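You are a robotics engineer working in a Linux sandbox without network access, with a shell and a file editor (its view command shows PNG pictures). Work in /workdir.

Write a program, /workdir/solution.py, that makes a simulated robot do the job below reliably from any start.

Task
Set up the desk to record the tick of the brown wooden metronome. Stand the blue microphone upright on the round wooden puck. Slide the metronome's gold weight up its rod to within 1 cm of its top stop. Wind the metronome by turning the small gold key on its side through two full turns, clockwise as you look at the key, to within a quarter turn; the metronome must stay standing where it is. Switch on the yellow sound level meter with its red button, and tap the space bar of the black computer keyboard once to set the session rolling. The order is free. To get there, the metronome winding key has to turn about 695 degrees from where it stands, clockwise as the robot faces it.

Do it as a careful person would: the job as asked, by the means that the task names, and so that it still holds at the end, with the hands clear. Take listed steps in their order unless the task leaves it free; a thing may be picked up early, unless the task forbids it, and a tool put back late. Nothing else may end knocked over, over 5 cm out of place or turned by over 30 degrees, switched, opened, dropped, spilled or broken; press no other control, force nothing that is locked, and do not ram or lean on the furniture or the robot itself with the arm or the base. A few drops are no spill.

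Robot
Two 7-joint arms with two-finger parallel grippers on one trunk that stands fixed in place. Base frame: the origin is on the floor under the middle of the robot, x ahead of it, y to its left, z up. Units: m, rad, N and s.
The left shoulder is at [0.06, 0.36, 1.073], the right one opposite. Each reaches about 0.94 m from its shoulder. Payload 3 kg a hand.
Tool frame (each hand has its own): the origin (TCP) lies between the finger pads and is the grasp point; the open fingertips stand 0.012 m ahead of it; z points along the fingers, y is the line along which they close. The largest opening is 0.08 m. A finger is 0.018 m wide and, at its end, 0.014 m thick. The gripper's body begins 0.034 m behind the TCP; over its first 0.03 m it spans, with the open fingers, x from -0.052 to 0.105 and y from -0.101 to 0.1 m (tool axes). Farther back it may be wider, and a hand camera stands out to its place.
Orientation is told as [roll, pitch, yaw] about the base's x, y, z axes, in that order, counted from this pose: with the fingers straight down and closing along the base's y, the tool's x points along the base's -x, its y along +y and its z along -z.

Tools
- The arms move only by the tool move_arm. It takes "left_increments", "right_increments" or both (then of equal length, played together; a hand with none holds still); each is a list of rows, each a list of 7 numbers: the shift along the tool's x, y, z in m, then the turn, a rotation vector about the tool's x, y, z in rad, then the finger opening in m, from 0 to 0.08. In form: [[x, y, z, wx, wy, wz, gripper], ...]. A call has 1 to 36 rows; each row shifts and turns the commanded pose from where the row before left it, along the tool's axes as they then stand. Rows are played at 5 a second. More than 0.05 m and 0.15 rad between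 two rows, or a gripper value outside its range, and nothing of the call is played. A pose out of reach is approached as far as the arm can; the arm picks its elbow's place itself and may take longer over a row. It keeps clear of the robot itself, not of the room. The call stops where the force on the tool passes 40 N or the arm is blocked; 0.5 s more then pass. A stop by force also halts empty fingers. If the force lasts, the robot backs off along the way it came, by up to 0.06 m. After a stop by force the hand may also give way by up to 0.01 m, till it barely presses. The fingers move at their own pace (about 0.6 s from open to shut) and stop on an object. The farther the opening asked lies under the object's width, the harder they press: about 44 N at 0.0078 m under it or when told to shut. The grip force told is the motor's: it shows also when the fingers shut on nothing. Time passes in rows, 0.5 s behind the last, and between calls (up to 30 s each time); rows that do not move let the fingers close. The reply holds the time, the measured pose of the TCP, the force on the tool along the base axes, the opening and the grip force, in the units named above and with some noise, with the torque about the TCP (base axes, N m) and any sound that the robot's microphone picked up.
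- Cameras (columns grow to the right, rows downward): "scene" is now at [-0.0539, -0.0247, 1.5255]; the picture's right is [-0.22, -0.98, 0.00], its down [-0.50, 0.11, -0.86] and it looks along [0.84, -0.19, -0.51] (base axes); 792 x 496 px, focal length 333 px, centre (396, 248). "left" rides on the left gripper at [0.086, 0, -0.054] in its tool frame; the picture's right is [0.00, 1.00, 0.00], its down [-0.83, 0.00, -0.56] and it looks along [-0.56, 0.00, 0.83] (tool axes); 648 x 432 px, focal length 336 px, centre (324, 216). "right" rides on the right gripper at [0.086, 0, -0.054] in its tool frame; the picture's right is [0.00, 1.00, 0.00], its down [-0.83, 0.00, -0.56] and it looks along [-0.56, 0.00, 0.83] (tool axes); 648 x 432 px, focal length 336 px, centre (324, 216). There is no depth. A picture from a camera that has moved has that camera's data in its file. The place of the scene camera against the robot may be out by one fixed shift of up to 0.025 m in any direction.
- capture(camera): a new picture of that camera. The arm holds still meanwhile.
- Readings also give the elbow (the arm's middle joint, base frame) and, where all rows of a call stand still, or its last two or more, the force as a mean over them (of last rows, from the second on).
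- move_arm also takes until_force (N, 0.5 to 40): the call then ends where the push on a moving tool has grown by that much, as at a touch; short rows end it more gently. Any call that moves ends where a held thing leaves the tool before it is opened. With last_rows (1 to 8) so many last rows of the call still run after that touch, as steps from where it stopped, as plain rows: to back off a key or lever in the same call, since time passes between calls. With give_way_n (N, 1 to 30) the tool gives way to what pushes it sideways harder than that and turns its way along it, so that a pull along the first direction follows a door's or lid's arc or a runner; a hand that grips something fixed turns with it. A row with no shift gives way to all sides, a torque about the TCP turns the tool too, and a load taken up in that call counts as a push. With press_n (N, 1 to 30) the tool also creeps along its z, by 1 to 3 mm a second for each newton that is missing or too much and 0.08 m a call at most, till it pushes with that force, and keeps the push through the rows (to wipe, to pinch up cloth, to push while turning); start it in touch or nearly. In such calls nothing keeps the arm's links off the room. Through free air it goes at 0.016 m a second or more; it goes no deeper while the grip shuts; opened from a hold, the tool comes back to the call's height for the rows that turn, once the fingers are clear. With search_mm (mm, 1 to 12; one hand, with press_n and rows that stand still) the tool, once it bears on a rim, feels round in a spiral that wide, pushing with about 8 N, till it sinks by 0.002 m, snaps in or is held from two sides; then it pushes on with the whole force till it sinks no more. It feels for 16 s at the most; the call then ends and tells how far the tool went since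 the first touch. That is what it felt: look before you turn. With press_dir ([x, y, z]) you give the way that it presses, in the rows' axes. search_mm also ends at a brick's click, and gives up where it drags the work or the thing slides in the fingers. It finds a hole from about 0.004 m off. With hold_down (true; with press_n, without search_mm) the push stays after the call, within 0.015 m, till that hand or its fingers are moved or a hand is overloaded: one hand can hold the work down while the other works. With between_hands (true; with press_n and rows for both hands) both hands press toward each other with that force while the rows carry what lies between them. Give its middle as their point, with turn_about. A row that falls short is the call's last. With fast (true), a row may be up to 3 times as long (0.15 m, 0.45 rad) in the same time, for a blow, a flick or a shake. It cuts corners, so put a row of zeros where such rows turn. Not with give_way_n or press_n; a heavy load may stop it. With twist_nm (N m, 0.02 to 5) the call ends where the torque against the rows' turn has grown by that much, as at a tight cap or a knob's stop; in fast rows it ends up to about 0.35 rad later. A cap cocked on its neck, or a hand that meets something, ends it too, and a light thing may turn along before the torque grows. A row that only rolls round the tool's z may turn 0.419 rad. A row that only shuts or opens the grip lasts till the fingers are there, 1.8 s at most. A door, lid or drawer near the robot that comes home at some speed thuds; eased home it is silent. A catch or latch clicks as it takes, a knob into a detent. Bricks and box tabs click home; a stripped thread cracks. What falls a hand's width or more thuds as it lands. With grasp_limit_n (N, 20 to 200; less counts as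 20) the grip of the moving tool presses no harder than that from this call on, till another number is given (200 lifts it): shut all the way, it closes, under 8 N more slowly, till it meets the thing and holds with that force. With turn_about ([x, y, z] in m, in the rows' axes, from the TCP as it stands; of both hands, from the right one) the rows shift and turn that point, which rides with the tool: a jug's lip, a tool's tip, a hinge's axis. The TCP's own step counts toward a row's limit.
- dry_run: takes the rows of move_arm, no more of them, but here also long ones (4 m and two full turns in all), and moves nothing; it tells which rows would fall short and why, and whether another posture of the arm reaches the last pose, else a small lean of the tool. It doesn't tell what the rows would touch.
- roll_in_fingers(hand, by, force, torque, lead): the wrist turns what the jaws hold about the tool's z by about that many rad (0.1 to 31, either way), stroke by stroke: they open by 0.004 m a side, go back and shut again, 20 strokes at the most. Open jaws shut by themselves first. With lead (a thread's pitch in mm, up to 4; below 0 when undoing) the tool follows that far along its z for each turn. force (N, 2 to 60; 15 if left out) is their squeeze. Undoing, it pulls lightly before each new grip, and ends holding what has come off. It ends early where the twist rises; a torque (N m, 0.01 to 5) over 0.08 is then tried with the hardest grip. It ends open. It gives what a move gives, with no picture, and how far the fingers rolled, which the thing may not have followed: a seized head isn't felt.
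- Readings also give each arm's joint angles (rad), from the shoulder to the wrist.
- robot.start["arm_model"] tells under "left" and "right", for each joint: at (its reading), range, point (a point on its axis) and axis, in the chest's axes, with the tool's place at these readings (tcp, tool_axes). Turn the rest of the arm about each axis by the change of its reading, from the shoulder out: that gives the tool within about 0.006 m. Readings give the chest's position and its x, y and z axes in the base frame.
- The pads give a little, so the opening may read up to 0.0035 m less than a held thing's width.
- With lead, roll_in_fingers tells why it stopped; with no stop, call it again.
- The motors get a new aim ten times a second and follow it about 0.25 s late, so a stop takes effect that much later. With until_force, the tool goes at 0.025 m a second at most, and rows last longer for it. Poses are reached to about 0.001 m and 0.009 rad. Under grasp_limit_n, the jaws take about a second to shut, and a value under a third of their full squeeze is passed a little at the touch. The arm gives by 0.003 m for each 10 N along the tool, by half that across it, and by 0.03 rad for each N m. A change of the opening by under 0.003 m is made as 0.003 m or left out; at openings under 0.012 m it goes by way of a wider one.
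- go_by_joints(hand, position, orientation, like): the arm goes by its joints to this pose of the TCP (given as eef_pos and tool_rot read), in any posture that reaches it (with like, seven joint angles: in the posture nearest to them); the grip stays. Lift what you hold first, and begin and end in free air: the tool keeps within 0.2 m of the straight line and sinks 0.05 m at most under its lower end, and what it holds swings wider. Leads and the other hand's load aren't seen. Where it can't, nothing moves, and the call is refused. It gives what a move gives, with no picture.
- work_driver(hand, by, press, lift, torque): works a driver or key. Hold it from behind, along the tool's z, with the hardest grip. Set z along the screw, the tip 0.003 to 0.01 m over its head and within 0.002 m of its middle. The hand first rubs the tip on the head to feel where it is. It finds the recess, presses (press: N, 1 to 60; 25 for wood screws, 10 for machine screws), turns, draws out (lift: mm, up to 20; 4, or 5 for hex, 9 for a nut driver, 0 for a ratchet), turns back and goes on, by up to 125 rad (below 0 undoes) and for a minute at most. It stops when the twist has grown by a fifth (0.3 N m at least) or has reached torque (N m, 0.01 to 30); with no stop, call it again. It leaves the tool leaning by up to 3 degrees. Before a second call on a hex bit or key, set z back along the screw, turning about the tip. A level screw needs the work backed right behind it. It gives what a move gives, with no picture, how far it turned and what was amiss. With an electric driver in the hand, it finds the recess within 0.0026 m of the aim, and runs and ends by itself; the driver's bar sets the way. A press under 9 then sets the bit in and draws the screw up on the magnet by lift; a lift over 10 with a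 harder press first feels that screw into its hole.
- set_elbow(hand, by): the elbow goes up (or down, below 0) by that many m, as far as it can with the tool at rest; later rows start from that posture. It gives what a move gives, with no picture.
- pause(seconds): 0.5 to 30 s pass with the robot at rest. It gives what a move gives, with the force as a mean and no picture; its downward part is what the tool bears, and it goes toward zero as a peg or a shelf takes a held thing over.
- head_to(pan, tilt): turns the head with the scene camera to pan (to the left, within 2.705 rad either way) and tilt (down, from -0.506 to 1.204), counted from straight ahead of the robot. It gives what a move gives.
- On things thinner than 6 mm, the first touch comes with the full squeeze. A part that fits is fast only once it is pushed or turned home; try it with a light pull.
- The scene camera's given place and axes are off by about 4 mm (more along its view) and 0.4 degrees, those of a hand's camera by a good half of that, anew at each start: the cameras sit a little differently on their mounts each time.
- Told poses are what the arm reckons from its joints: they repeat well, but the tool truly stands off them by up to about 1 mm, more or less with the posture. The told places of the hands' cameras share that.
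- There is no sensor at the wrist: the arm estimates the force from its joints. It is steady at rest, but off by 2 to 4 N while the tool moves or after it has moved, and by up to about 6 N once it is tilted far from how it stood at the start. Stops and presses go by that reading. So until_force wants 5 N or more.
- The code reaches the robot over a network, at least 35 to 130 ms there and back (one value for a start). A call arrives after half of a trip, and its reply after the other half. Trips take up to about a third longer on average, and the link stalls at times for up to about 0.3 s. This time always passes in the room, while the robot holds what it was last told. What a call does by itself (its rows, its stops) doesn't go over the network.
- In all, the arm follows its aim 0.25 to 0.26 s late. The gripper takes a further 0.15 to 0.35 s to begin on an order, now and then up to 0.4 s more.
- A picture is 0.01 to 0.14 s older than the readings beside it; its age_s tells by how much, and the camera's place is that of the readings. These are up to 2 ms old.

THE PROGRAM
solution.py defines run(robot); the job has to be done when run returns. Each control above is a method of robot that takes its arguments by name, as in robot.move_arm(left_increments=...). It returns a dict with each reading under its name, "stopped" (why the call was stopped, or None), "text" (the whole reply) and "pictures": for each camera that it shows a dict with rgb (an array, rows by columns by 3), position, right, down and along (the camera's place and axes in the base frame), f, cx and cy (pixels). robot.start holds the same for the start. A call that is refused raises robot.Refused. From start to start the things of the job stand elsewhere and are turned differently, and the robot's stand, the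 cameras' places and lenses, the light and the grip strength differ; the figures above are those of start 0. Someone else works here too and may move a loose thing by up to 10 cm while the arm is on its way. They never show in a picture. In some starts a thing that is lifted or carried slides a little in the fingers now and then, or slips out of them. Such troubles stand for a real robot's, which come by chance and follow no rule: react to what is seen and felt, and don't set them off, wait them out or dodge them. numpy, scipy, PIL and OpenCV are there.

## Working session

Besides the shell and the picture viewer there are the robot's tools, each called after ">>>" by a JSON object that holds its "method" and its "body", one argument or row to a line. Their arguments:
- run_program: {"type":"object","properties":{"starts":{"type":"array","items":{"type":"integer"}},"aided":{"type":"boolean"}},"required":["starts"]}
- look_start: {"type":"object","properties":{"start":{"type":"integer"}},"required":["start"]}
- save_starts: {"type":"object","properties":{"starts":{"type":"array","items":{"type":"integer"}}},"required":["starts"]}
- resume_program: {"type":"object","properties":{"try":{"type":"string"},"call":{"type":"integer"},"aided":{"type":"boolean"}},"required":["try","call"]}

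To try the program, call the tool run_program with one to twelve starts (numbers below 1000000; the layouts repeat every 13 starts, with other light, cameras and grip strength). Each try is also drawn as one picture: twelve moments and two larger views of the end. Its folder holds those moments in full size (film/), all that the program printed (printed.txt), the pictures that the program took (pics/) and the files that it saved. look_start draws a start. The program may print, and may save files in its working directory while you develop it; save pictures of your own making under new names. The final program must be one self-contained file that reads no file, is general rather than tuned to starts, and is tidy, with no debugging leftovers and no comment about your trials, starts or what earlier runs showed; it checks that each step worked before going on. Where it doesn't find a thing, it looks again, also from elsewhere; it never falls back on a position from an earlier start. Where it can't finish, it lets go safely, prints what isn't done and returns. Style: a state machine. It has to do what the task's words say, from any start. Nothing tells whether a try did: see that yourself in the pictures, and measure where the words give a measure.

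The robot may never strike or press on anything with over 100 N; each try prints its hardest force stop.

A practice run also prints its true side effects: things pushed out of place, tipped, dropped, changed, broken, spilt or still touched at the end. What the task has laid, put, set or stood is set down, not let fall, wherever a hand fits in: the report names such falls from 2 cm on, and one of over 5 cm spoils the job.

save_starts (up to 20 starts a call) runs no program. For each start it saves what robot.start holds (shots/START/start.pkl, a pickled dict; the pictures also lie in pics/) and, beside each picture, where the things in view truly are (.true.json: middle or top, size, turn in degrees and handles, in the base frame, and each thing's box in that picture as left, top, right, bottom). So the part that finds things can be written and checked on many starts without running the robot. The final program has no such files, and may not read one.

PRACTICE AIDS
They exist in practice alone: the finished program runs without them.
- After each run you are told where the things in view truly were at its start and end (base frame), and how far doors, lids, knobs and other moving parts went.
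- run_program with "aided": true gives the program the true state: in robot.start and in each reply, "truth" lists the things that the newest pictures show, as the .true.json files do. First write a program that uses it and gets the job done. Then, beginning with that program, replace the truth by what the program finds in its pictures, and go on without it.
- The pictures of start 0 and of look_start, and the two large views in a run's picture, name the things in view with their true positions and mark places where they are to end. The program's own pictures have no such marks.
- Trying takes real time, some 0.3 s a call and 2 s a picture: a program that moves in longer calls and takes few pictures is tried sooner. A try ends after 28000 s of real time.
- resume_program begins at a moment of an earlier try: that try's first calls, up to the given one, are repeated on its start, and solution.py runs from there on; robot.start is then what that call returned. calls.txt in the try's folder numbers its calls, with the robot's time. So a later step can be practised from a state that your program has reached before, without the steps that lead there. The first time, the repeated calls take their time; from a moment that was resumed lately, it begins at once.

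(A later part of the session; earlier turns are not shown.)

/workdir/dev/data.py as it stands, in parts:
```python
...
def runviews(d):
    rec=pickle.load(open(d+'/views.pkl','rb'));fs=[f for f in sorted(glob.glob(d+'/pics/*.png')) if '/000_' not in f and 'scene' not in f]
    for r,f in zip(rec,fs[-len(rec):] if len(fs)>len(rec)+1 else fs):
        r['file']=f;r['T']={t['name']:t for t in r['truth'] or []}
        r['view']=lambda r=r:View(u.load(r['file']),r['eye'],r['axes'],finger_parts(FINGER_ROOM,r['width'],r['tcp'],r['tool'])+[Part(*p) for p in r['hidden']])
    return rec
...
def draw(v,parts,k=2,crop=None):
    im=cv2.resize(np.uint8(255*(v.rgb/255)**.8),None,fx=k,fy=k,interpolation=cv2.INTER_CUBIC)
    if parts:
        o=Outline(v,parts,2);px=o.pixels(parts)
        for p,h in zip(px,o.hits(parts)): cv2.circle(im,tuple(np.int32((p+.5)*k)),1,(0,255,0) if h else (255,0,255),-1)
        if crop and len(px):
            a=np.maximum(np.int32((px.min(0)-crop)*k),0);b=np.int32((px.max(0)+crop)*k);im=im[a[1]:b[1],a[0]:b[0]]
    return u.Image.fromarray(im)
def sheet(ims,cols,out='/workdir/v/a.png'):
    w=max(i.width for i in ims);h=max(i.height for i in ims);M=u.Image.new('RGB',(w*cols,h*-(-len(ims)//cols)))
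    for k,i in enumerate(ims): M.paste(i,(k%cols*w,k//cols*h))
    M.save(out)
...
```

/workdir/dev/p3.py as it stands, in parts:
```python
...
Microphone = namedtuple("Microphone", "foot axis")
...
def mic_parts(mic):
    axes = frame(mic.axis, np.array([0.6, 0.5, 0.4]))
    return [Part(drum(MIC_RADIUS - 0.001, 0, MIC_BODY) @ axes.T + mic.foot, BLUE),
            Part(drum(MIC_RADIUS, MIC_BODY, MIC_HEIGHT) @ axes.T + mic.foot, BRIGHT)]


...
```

>>> {"method": "run_program", "body": {
  "starts": [0,7,11],
  "aided": true
}}

```text
start 0: the program ran to its end; ended at 113 s after 54 calls; force stops 0; side effects: none; picture: runs/011_start0/film.png
truly, at the start (base frame, m): ribbon microphone middle [0.775, 0.314, 0.835], turned 64.0 degrees; record rest puck middle [0.82, 0.03, 0.77], turned -90.0 degrees; metronome weight middle [0.7, -0.28, 0.902], slid to 0.04 (shut 0.0, open 0.075); metronome winding key middle [0.629, -0.33, 0.79], turned to 25.0 degrees (shut 0.0, open 360.0); level meter power button middle [0.832, -0.14, 0.791], slid to -0.0 (shut 0.0, open 0.003); space bar middle [0.638, 0.13, 0.784], slid to -0.0 (shut 0.0, open 0.004); metronome rod middle [0.7, -0.28, 0.877], turned to 0.0 degrees (shut 0.0, open 22.0); alt key middle [0.639, 0.201, 0.784], slid to -0.0 (shut 0.0, open 0.004); v key middle [0.657, 0.151, 0.784], slid to -0.0 (shut 0.0, open 0.004); c key middle [0.657, 0.17, 0.784], slid to -0.0 (shut 0.0, open 0.004); b key middle [0.656, 0.133, 0.784], slid to -0.0 (shut 0.0, open 0.004); x key middle [0.657, 0.189, 0.784], slid to -0.0 (shut 0.0, open 0.004); n key middle [0.656, 0.114, 0.784], slid to -0.0 (shut 0.0, open 0.004); system key middle [0.639, 0.224, 0.784], slid to -0.0 (shut 0.0, open 0.004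); z key middle [0.657, 0.207, 0.784], slid to -0.0 (shut 0.0, open 0.004); m key middle [0.656, 0.095, 0.784], slid to -0.0 (shut 0.0, open 0.004)
truly, at the end (base frame, m): ribbon microphone middle [0.813, 0.029, 0.855], turned -5.0 degrees; record rest puck middle [0.82, 0.03, 0.77], turned -90.0 degrees; metronome weight middle [0.7, -0.28, 0.902], slid to 0.04 (shut 0.0, open 0.075); metronome winding key middle [0.629, -0.33, 0.79], turned to 25.0 degrees (shut 0.0, open 360.0); level meter power button middle [0.832, -0.14, 0.791], slid to -0.0 (shut 0.0, open 0.003); space bar middle [0.638, 0.13, 0.784], slid to -0.0 (shut 0.0, open 0.004); metronome rod middle [0.7, -0.28, 0.877], turned to 0.0 degrees (shut 0.0, open 22.0); metronome middle [0.7, -0.319, 0.86], turned 180.0 degrees; control key middle [0.639, 0.247, 0.784], slid to -0.0 (shut 0.0, open 0.004); system key middle [0.639, 0.224, 0.784], slid to -0.0 (shut 0.0, open 0.004); shift key middle [0.658, 0.238, 0.784], slid to -0.0 (shut 0.0, open 0.004); caps key middle [0.677, 0.242, 0.784], slid to -0.0 (shut 0.0, open 0.004); alt key middle [0.639, 0.201, 0.784], slid to -0.0 (shut 0.0, open 0.004); z key middle [0.657, 0.207, 0.784], slid to -0.0 (shut 0.0, open 0.004); a key middle [0.676, 0.216, 0.784], slid to -0.0 (shut 0.0, open 0.004); tab key middle [0.695, 0.244, 0.784], slid to -0.0 (shut 0.0, open 0.004)
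truly, parts that move: metronome weight slides from 0 (shut) to 75 (open) mm: 40 at the start, 40 to 40 on the way, 40 at the end; metronome winding key turns from 0 (shut) to 360 (open) degrees: 25 at the start, 25 to 25 on the way, 25 at the end; level meter power button slides from 0 (shut) to 3 (open) mm: -0 at the start, -0 to -0 on the way, -0 at the end; space bar slides from 0 (shut) to 4 (open) mm: -0 at the start, -0 to -0 on the way, -0 at the end; metronome rod turns from 0 (shut) to 22 (open) degrees: 0 at the start, 0 to 0 on the way, 0 at the end; alt key slides from 0 (shut) to 4 (open) mm: -0 at the start, -0 to -0 on the way, -0 at the end; v key slides from 0 (shut) to 4 (open) mm: -0 at the start, -0 to -0 on the way, -0 at the end; c key slides from 0 (shut) to 4 (open) mm: -0 at the start, -0 to -0 on the way, -0 at the end
The desk is set up.

start 7: the program ran to its end; ended at 141 s after 78 calls; force stops 1, the hardest at 40 N; side effects: mic tipped; picture: runs/011_start7/film.png
truly, at the start (base frame, m): ribbon microphone middle [0.79, 0.388, 0.835], turned 78.0 degrees; record rest puck middle [0.77, 0.08, 0.77], turned -90.0 degrees; metronome weight middle [0.65, -0.23, 0.902], slid to 0.04 (shut 0.0, open 0.075); metronome winding key middle [0.579, -0.28, 0.79], turned to 25.0 degrees (shut 0.0, open 360.0); level meter power button middle [0.782, -0.09, 0.791], slid to -0.0 (shut 0.0, open 0.003); space bar middle [0.588, 0.18, 0.784], slid to -0.0 (shut 0.0, open 0.004); metronome rod middle [0.65, -0.23, 0.877], turned to 0.0 degrees (shut 0.0, open 22.0); six key middle [0.663, 0.186, 0.784], slid to -0.0 (shut 0.0, open 0.004); seven key middle [0.662, 0.168, 0.784], slid to -0.0 (shut 0.0, open 0.004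); five key middle [0.663, 0.205, 0.784], slid to -0.0 (shut 0.0, open 0.004); y key middle [0.644, 0.177, 0.784], slid to -0.0 (shut 0.0, open 0.004); t key middle [0.644, 0.196, 0.784], slid to -0.0 (shut 0.0, open 0.004); f five key middle [0.687, 0.177, 0.784], slid to -0.0 (shut 0.0, open 0.004); f four key middle [0.688, 0.205, 0.784], slid to -0.0 (shut 0.0, open 0.004); u key middle [0.643, 0.159, 0.784], slid to -0.0 (shut 0.0, open 0.004); f six key middle [0.687, 0.158, 0.784], slid to -0.0 (shut 0.0, open 0.004)
truly, at the end (base frame, m): ribbon microphone middle [0.729, 0.409, 0.781], turned 85.0 degrees; record rest puck middle [0.77, 0.08, 0.77], turned -90.0 degrees; metronome weight middle [0.65, -0.23, 0.902], slid to 0.04 (shut 0.0, open 0.075); metronome winding key middle [0.579, -0.28, 0.79], turned to 25.0 degrees (shut 0.0, open 360.0); level meter power button middle [0.782, -0.09, 0.791], slid to -0.0 (shut 0.0, open 0.003); space bar middle [0.588, 0.18, 0.784], slid to -0.0 (shut 0.0, open 0.004); metronome rod middle [0.65, -0.23, 0.877], turned to 0.0 degrees (shut 0.0, open 22.0); metronome middle [0.65, -0.269, 0.86], turned 180.0 degrees; control key middle [0.589, 0.297, 0.784], slid to -0.0 (shut 0.0, open 0.004); system key middle [0.589, 0.274, 0.784], slid to -0.0 (shut 0.0, open 0.004); shift key middle [0.608, 0.288, 0.784], slid to -0.0 (shut 0.0, open 0.004); alt key middle [0.589, 0.25, 0.784], slid to -0.0 (shut 0.0, open 0.004); caps key middle [0.627, 0.292, 0.784], slid to -0.0 (shut 0.0, open 0.004); z key middle [0.607, 0.257, 0.784], slid to -0.0 (shut 0.0, open 0.004); a key middle [0.626, 0.266, 0.784], slid to -0.0 (shut 0.0, open 0.004); tab key middle [0.645, 0.294, 0.784], slid to -0.0 (shut 0.0, open 0.004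)
truly, parts that move: metronome weight slides from 0 (shut) to 75 (open) mm: 40 at the start, 40 to 40 on the way, 40 at the end; metronome winding key turns from 0 (shut) to 360 (open) degrees: 25 at the start, 25 to 25 on the way, 25 at the end; level meter power button slides from 0 (shut) to 3 (open) mm: -0 at the start, -0 to -0 on the way, -0 at the end; space bar slides from 0 (shut) to 4 (open) mm: -0 at the start, -0 to -0 on the way, -0 at the end; metronome rod turns from 0 (shut) to 22 (open) degrees: 0 at the start, 0 to 0 on the way, 0 at the end; six key slides from 0 (shut) to 4 (open) mm: -0 at the start, -0 to -0 on the way, -0 at the end; seven key slides from 0 (shut) to 4 (open) mm: -0 at the start, -0 to -0 on the way, -0 at the end; five key slides from 0 (shut) to 4 (open) mm: -0 at the start, -0 to -0 on the way, -0 at the end
Setback in standing the microphone on the puck: the microphone slipped from the fingers
Setback in standing the microphone on the puck: the microphone is out of sight
Setback in standing the microphone on the puck: the microphone is out of sight
Setback in standing the microphone on the puck: the microphone is out of sight
Setback in standing the microphone on the puck: the microphone is out of sight
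Setback in standing the microphone on the puck: the microphone is out of sight
Setback in standing the microphone on the puck: the microphone is out of sight
Not done: standing the microphone on the puck

start 11: the program ran to its end; ended at 110 s after 53 calls; force stops 0; side effects: none; picture: runs/011_start11/film.png
truly, at the start (base frame, m): ribbon microphone middle [0.837, 0.349, 0.835], turned 13.0 degrees; record rest puck middle [0.862, 0.023, 0.77], turned 84.0 degrees; metronome weight middle [0.7, -0.28, 0.902], slid to 0.04 (shut 0.0, open 0.075); metronome winding key middle [0.629, -0.33, 0.79], turned to 25.0 degrees (shut 0.0, open 360.0); level meter power button middle [0.832, -0.14, 0.791], slid to -0.0 (shut 0.0, open 0.003); space bar middle [0.638, 0.13, 0.784], slid to -0.0 (shut 0.0, open 0.004); metronome rod middle [0.7, -0.28, 0.877], turned to 0.0 degrees (shut 0.0, open 22.0); metronome middle [0.7, -0.319, 0.86], turned 180.0 degrees; n key middle [0.656, 0.114, 0.784], slid to -0.0 (shut 0.0, open 0.004); right alt key middle [0.637, 0.06, 0.784], slid to -0.0 (shut 0.0, open 0.004); m key middle [0.656, 0.095, 0.784], slid to -0.0 (shut 0.0, open 0.004); b key middle [0.656, 0.132, 0.784], slid to -0.0 (shut 0.0, open 0.004); comma key middle [0.656, 0.076, 0.784], slid to -0.0 (shut 0.0, open 0.004); v key middle [0.657, 0.151, 0.784], slid to -0.0 (shut 0.0, open 0.004); period key middle [0.655, 0.058, 0.784], slid to -0.0 (shut 0.0, open 0.004); j key middle [0.675, 0.104, 0.784], slid to -0.0 (shut 0.0, open 0.004)
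truly, at the end (base frame, m): ribbon microphone middle [0.862, 0.023, 0.855], turned -85.0 degrees; record rest puck middle [0.862, 0.023, 0.77], turned 84.0 degrees; metronome weight middle [0.7, -0.28, 0.902], slid to 0.04 (shut 0.0, open 0.075); metronome winding key middle [0.629, -0.33, 0.79], turned to 25.0 degrees (shut 0.0, open 360.0); level meter power button middle [0.832, -0.14, 0.791], slid to -0.0 (shut 0.0, open 0.003); space bar middle [0.638, 0.13, 0.784], slid to -0.0 (shut 0.0, open 0.004); metronome rod middle [0.7, -0.28, 0.877], turned to 0.0 degrees (shut 0.0, open 22.0); metronome middle [0.7, -0.319, 0.86], turned 180.0 degrees; control key middle [0.639, 0.247, 0.784], slid to -0.0 (shut 0.0, open 0.004); system key middle [0.639, 0.224, 0.784], slid to -0.0 (shut 0.0, open 0.004); shift key middle [0.658, 0.238, 0.784], slid to -0.0 (shut 0.0, open 0.004); caps key middle [0.677, 0.242, 0.784], slid to -0.0 (shut 0.0, open 0.004); alt key middle [0.639, 0.2, 0.784], slid to -0.0 (shut 0.0, open 0.004); z key middle [0.657, 0.207, 0.784], slid to -0.0 (shut 0.0, open 0.004); pop filter middle [0.569, 0.703, 1.114], turned to 0.0 degrees (shut 0.0, open 50.0); a key middle [0.676, 0.216, 0.784], slid to -0.0 (shut 0.0, open 0.004)
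truly, parts that move: metronome weight slides from 0 (shut) to 75 (open) mm: 40 at the start, 40 to 40 on the way, 40 at the end; metronome winding key turns from 0 (shut) to 360 (open) degrees: 25 at the start, 25 to 25 on the way, 25 at the end; level meter power button slides from 0 (shut) to 3 (open) mm: -0 at the start, -0 to -0 on the way, -0 at the end; space bar slides from 0 (shut) to 4 (open) mm: -0 at the start, -0 to -0 on the way, -0 at the end; metronome rod turns from 0 (shut) to 22 (open) degrees: 0 at the start, 0 to 0 on the way, 0 at the end; n key slides from 0 (shut) to 4 (open) mm: -0 at the start, -0 to -0 on the way, -0 at the end; right alt key slides from 0 (shut) to 4 (open) mm: -0 at the start, -0 to -0 on the way, -0 at the end; m key slides from 0 (shut) to 4 (open) mm: -0 at the start, -0 to -0 on the way, -0 at the end
The desk is set up.
```

```bash
cd /workdir/dev; cat > sl.sh <<'E'
#!/bin/sh
# sl.sh RUN pattern count : compact log
grep -A$3 -m1 "$2" /workdir/runs/$1/log.txt | grep -v "ERR.*[0-9. ]\] $" | sed -E "s/np.float64//g; s/([0-9]\.[0-9]{3})[0-9]+/\1/g; s/array//g; s/Microphone//; s/, \(' rest puck.*//; s/ +/ /g; s/ \[\]$//" | cut -c1-${4:-190}
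E
chmod +x sl.sh; ./sl.sh 011_start7 "STATE aim_at" 62; echo; ./sl.sh 011_start0 "STATE fetch" 50 | grep -v "^ t"
```

```text
STATE aim_at_microphone wound 0.0
 t 27.7 left [0.606, 0.391, 0.926] [-0.007, -0.173, 0.061] F [-1.4, -2.0, 2.2] w 0.079 q [-0.05, 0.15, -0.01, 2.35, 0.02, 0.47, -0.01]
 LOOK 4 left 0.83 [('microphone', [0.692, 0.395, 0.781], 90)
 FIND find_microphone (foot=([0.768, 0.389, 0.781 ]), axis=([-0.997, 0.072, 0. ])) {'scores': [0.728, 0.726, 0.767, 0.776]} 0.5
STATE fetch_microphone wound 0.0
 t 30.0 left [0.682, 0.394, 0.839] [0.026, -0.169, -0.08] F [0.1, -2.0, -1.0] w 0.061 q [-0.06, 0.51, 0.0, 2.07, -0.01, 0.39, -0.12]
 t 33.4 left [0.693, 0.394, 0.780] [0.026, -0.169, -0.08] F [-1.8, -1.8, -1.3] w 0.061 q [-0.06, 0.67, 0.0, 1.99, -0.02, 0.31, -0.12]
 t 35.1 left [0.692, 0.394, 0.780] [0.026, -0.173, -0.08] F [-3.0, -2.7, 0.1] w 0.041 q [-0.06, 0.66, 0.0, 1.99, -0.02, 0.31, -0.12]
 t 36.9 left [0.693, 0.395, 0.820] [0.026, -0.169, -0.08] F [0.7, -4.1, -4.4] w 0.041 q [-0.06, 0.57, 0.0, 2.02, -0.02, 0.38, -0.12]
 t 42.1 left [0.652, 0.485, 0.820] [-0.002, -0.174, 1.554] F [-0.2, -3.3, -2.1] w 0.041 q [0.33, 0.62, -0.51, 2.02, 0.22, 0.55, 1.27]
STATE put_microphone_down wound 0.0
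 t 47.5 left [0.652, 0.486, 0.780] [-0.002, -0.173, 1.554] F [-0.5, -2.4, -3.2] w 0.041 q [0.29, 0.7, -0.46, 2.0, 0.25, 0.49, 1.26] stopped in row 24 (left hand): the force on the tool chang
 t 49.2 left [0.652, 0.486, 0.780] [-0.002, -0.173, 1.554] F [-0.6, -2.6, 0.2] w 0.062 q [0.29, 0.7, -0.46, 2.0, 0.25, 0.49, 1.26]
 t 51.2 left [0.652, 0.477, 0.829] [-0.002, -0.173, 1.554] F [0.0, -3.1, 0.4] w 0.062 q [0.35, 0.6, -0.52, 2.03, 0.2, 0.56, 1.29]
 t 53.4 left [0.652, 0.470, 0.949] [-0.002, -0.173, 1.554] F [-0.7, -2.6, 0.4] w 0.062 q [0.46, 0.36, -0.64, 2.02, 0.05, 0.79, 1.37]
 t 57.1 left [0.55, 0.32, 1.130] [0.0, 0.0, 0.002] F [-2.4, -3.3, -0.7] w 0.08 q [0.59, -0.23, -0.47, 2.15, -0.11, 1.21, 0.17]
STATE aim_at_microphone wound 0.0
 t 60.7 left [0.565, 0.467, 0.925] [0.0, -0.167, 0.207] F [-1.0, -2.3, -0.4] w 0.08 q [0.42, 0.1, -0.62, 2.45, 0.12, 0.45, -0.09]
 LOOK 5 left 0.83 [('microphone', [0.653, 0.485, 0.781], 90)
 FIND find_microphone (foot=([0.654, 0.561, 0.781 ]), axis=([-0.039, -0.999, 0. ])) {'scores': [0.673, 0.695]} 0.3
STATE raise_microphone wound 0.0
 t 65.3 left [0.647, 0.397, 0.830] [0.002, 0.613, -1.609] F [0.0, -2.6, 0.0] w 0.062 q [0.55, 0.6, -0.52, 2.04, -0.54, 0.68, -1.06]
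 t 67.1 left [0.648, 0.408, 0.816] [0.011, 0.612, -1.602] F [-0.9, -2.8, -0.7] w 0.062 q [0.53, 0.64, -0.52, 2.03, -0.55, 0.64, -1.05] stopped in row 4 (left hand): the force on the tool cha
 t 68.1 left [0.648, 0.408, 0.815] [0.01, 0.611, -1.604] F [-0.3, -3.3, 0.1] w 0.045 q [0.53, 0.64, -0.51, 2.03, -0.54, 0.64, -1.05] stopped in row 1 (left hand): the force on the tool passe
 t 69.9 left [0.649, 0.407, 0.856] [0.01, 0.611, -1.606] F [1.0, -3.3, 0.8] w 0.0 q [0.54, 0.54, -0.52, 2.05, -0.56, 0.71, -1.09] ['stops so far: 1, the hardest at 40 N']
 !! Setback('the microphone slipped from the fingers')
STATE clear_hands wound 0.0
STATE put_microphone_down wound 0.0
 t 71.9 left [0.649, 0.407, 0.856] [0.01, 0.611, -1.606] F [1.0, -3.3, 0.7] w 0.062 q [0.54, 0.54, -0.52, 2.05, -0.56, 0.71, -1.09] ['stops so far: 1, the hardest at 40 N']
 t 73.9 left [0.647, 0.379, 0.897] [0.01, 0.611, -1.606] F [1.7, -2.4, 2.1] w 0.062 q [0.58, 0.45, -0.51, 2.05, -0.55, 0.82, -1.09] ['stops so far: 1, the hardest at 40 N']
 t 76.0 left [0.646, 0.356, 1.009] [0.01, 0.611, -1.606] F [-1.7, -5.2, 1.4] w 0.062 q [0.63, 0.26, -0.5, 1.98, -0.56, 1.07, -1.16] ['stops so far: 1, the hardest at 40 N']
 t 80.2 left [0.550, 0.318, 1.130] [-0.004, 0.0, 0.002] F [-1.3, -0.8, -0.1] w 0.08 q [0.66, -0.24, -0.53, 2.14, -0.13, 1.21, 0.19] ['stops so far: 1, the hardest at 40 N']
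STATE approach_microphone wound 0.0
 t 81.8 left [0.599, 0.219, 1.129] [0.004, -0.004, 0.002] F [-1.8, -1.8, 0.2] w 0.08 q [0.72, -0.01, -0.46, 1.93, -0.01, 1.22, 0.26] ['stops so far: 1, the hardest at 40 N']
 LOOK 6 left 0.83 [('microphone', [0.729, 0.409, 0.781], 90)
 FIND find_keyboard [ 0.588 0.182 0.79 -0.014] {'score': 0.784, 'change': [0.482, -0.244]} 1.2
 LOOK 7 left 0.83 [('microphone', [0.729, 0.409, 0.781], 90)
 FIND find_puck [0.769 0.081 0.78 ] {'score': 0.796, 'share': 1.0} 0.0
 LOOK 8 left 0.83 [('microphone', [0.729, 0.409, 0.781], 90)
 FIND find_microphone (foot=([0.739, 0.408, 0.781 ]), axis=([-0.996, 0.085, 0. ])) {'scores': [0.668, 0.667, 0.653, 0.657]} 0.5
STATE aim_at_microphone wound 0.0
 t 87.6 left [0.574, 0.407, 0.927] [0.001, -0.164, 0.087] F [0.5, -2.7, -0.2] w 0.08 q [0.51, 0.09, -0.59, 2.45, 0.11, 0.46, -0.08] ['stops so far: 1, the hardest at 40 N']
 LOOK 9 left 0.83 [('microphone', [0.729, 0.409, 0.781], 90)
 FIND find_microphone None {'scores': []} 0.4
 !! Setback('the microphone is out of sight')
STATE clear_hands wound 0.0
 t 90.3 left [0.549, 0.319, 1.129] [-0.002, -0.007, -0.002] F [-1.3, -2.4, -0.2] w 0.08 q [0.63, -0.25, -0.5, 2.15, -0.13, 1.2, 0.18] ['stops so far: 1, the hardest at 40 N']
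STATE approach_microphone wound 0.0
 t 91.9 left [0.600, 0.219, 1.128] [0.002, 0.004, 0.002] F [-2.6, -2.6, 1.0] w 0.08 q [0.69, -0.0, -0.44, 1.92, -0.0, 1.23, 0.26] ['stops so far: 1, the hardest at 40 N']
 LOOK 10 left 0.83 [('microphone', [0.729, 0.409, 0.781], 90)
 FIND find_keyboard [ 0.587 0.182 0.79 -0.015] {'score': 0.766, 'change': [-0.281, -0.397]} 1.3
 LOOK 11 left 0.83 [('microphone', [0.729, 0.409, 0.781], 90)
 FIND find_puck [0.768 0.081 0.78 ] {'score': 0.758, 'share': 1.0} 0.0
 LOOK 12 left 0.83 [('microphone', [0.729, 0.409, 0.781], 90)
 FIND find_microphone (foot=([0.738, 0.407, 0.781 ]), axis=([-0.995, 0.094, 0. ])) {'scores': [0.667, 0.665, 0.679, 0.678]} 0.5
STATE aim_at_microphone wound 0.0
 t 97.7 left [0.574, 0.407, 0.926] [0.0, -0.166, 0.089] F [-0.5, -3.4, 0.9] w 0.08 q [0.48, 0.09, -0.56, 2.45, 0.1, 0.45, -0.08] ['stops so far: 1, the hardest at 40 N']
 LOOK 13 left 0.83 [('microphone', [0.729, 0.409, 0.781], 90)
 FIND find_microphone None {'scores': []} 0.4

STATE fetch_microphone wound 0.0
STATE put_microphone_down wound 0.0
STATE aim_at_microphone wound 0.0
 LOOK 5 left 0.98 [('microphone', [0.703, 0.436, 0.781], 90)
 FIND find_microphone (foot=([0.706, 0.511, 0.781 ]), axis=([-0.043, -0.999, 0. ])) {'scores': [0.725, 0.736]} 0.4
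STATE raise_microphone wound 0.0
 LOOK 6 left 0.98 [('microphone', [0.704, 0.381, 0.871], 2)
 FIND find_held_microphone (foot=([0.707, 0.382, 0.792]), axis=([-0.053, -0.006, 0.998])) {'share': 0.46, 'values': [0.002, -0.001, -0.056]} 0.1
STATE carry_microphone wound 0.0
 LOOK 7 left 0.98 [('microphone', [0.802, 0.309, 0.874], 1)
 FIND find_held_microphone (foot=([0.791, 0.309, 0.794]), axis=([ 0.064, -0.001, 0.997])) {'share': 0.521, 'values': [0.001, -0.001, 0.069]} 0.1
 LOOK 8 left 0.98 [('microphone', [0.814, 0.128, 0.874], 3)
 FIND find_held_microphone (foot=([0.821, 0.126, 0.796]), axis=([-0.085, 0.027, 0.996 ])) {'share': 0.365, 'values': [-0.002, -0.0, -0.094]} 0.1
STATE centre_microphone wound 0.0
 LOOK 9 left 0.98 [('microphone', [0.814, 0.128, 0.874], 3)
 FIND find_puck None {'score': 0.213, 'share': 1.0} 0.0
 ERR find_puck None BAD
 LOOK 10 right 0.86 [('ome weight', [0.7, -0.28, 0.902], 0.04), ('inding key', [0.629, -0.33, 0.79], 25.0), ('wer button', [0.832, -0.14, 0.791], -0.0)]
 FIND find_puck [0.816 0.029 0.78 ] {'score': 0.939, 'share': 1.0} 0.0
 LOOK 11 left 0.98 [('microphone', [0.816, 0.029, 0.872], 2)
 FIND find_held_microphone (foot=([0.812, 0.030, 0.794]), axis=([ 0.029 , -0.008, 0.999])) {'share': 0.448, 'values': [0.0, -0.001, 0.032]} 0.1
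STATE centre_microphone wound 0.0
 LOOK 12 left 0.98 [('microphone', [0.816, 0.029, 0.872], 2)
 FIND find_puck None {'score': 0.159, 'share': 0.233} 0.0
 ERR find_puck None BAD
 LOOK 13 right 0.86 [('ome weight', [0.7, -0.28, 0.902], 0.04), ('inding key', [0.629, -0.33, 0.79], 25.0), ('wer button', [0.832, -0.14, 0.791], -0.0)]
 FIND find_puck [0.816 0.029 0.78 ] {'score': 0.612, 'share': 0.882} 0.0
```

View /workdir/runs/011_start7/film.png

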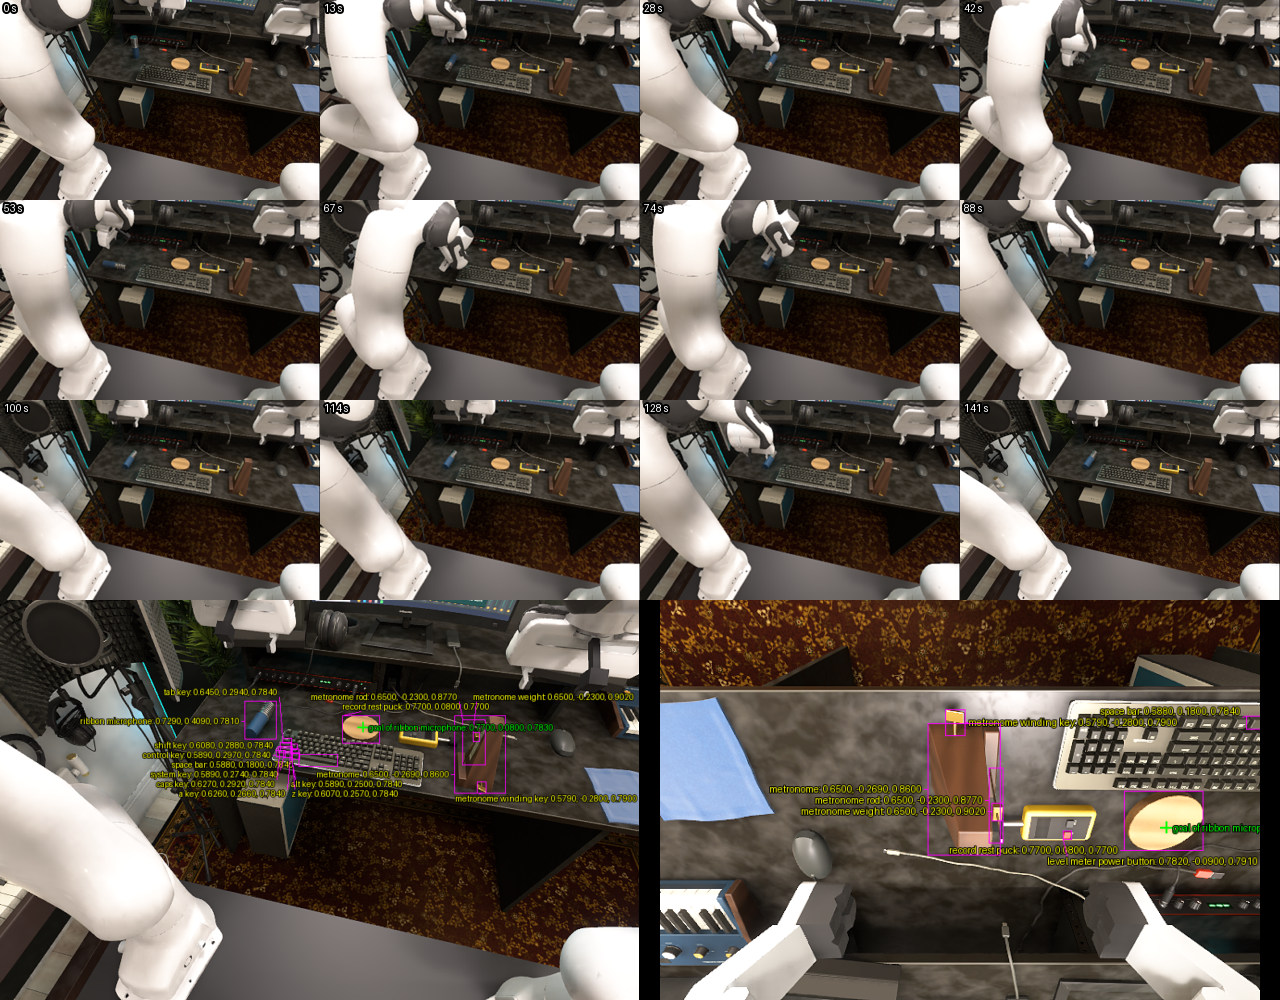

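```bash
cd /workdir/dev; ls ../runs/011_start7/film; cat > t20.py <<'E'
from data import *
ims=[]
fs=sorted(glob.glob('/workdir/runs/011_start7/film/*'))
for f in fs[4:7]:
    im=u.Image.open(f);print(im.size);w,h=im.size;ims.append(im.crop((int(w*.2),0,int(w*.6),int(h*.5))).resize((518,346)))
for run,ks in (('011_start7',(4,5,8,9)),('011_start0',(4,5))):
  rec=runviews('/workdir/runs/'+run)
  for k in ks:
    r=rec[k];res=r['finds'][-1][2];ims.append(draw(r['view'](),mic_parts(Microphone(*res)) if res else None,1).resize((518,346)))
sheet(ims,3)
E
python3 t20.py
```

```text
00_0s.png
01_13s.png
02_28s.png
03_42s.png
04_53s.png
05_67s.png
06_74s.png
07_88s.png
08_100s.png
09_114s.png
10_128s.png
11_141s.png
(640, 400)
(640, 400)
(640, 400)
```

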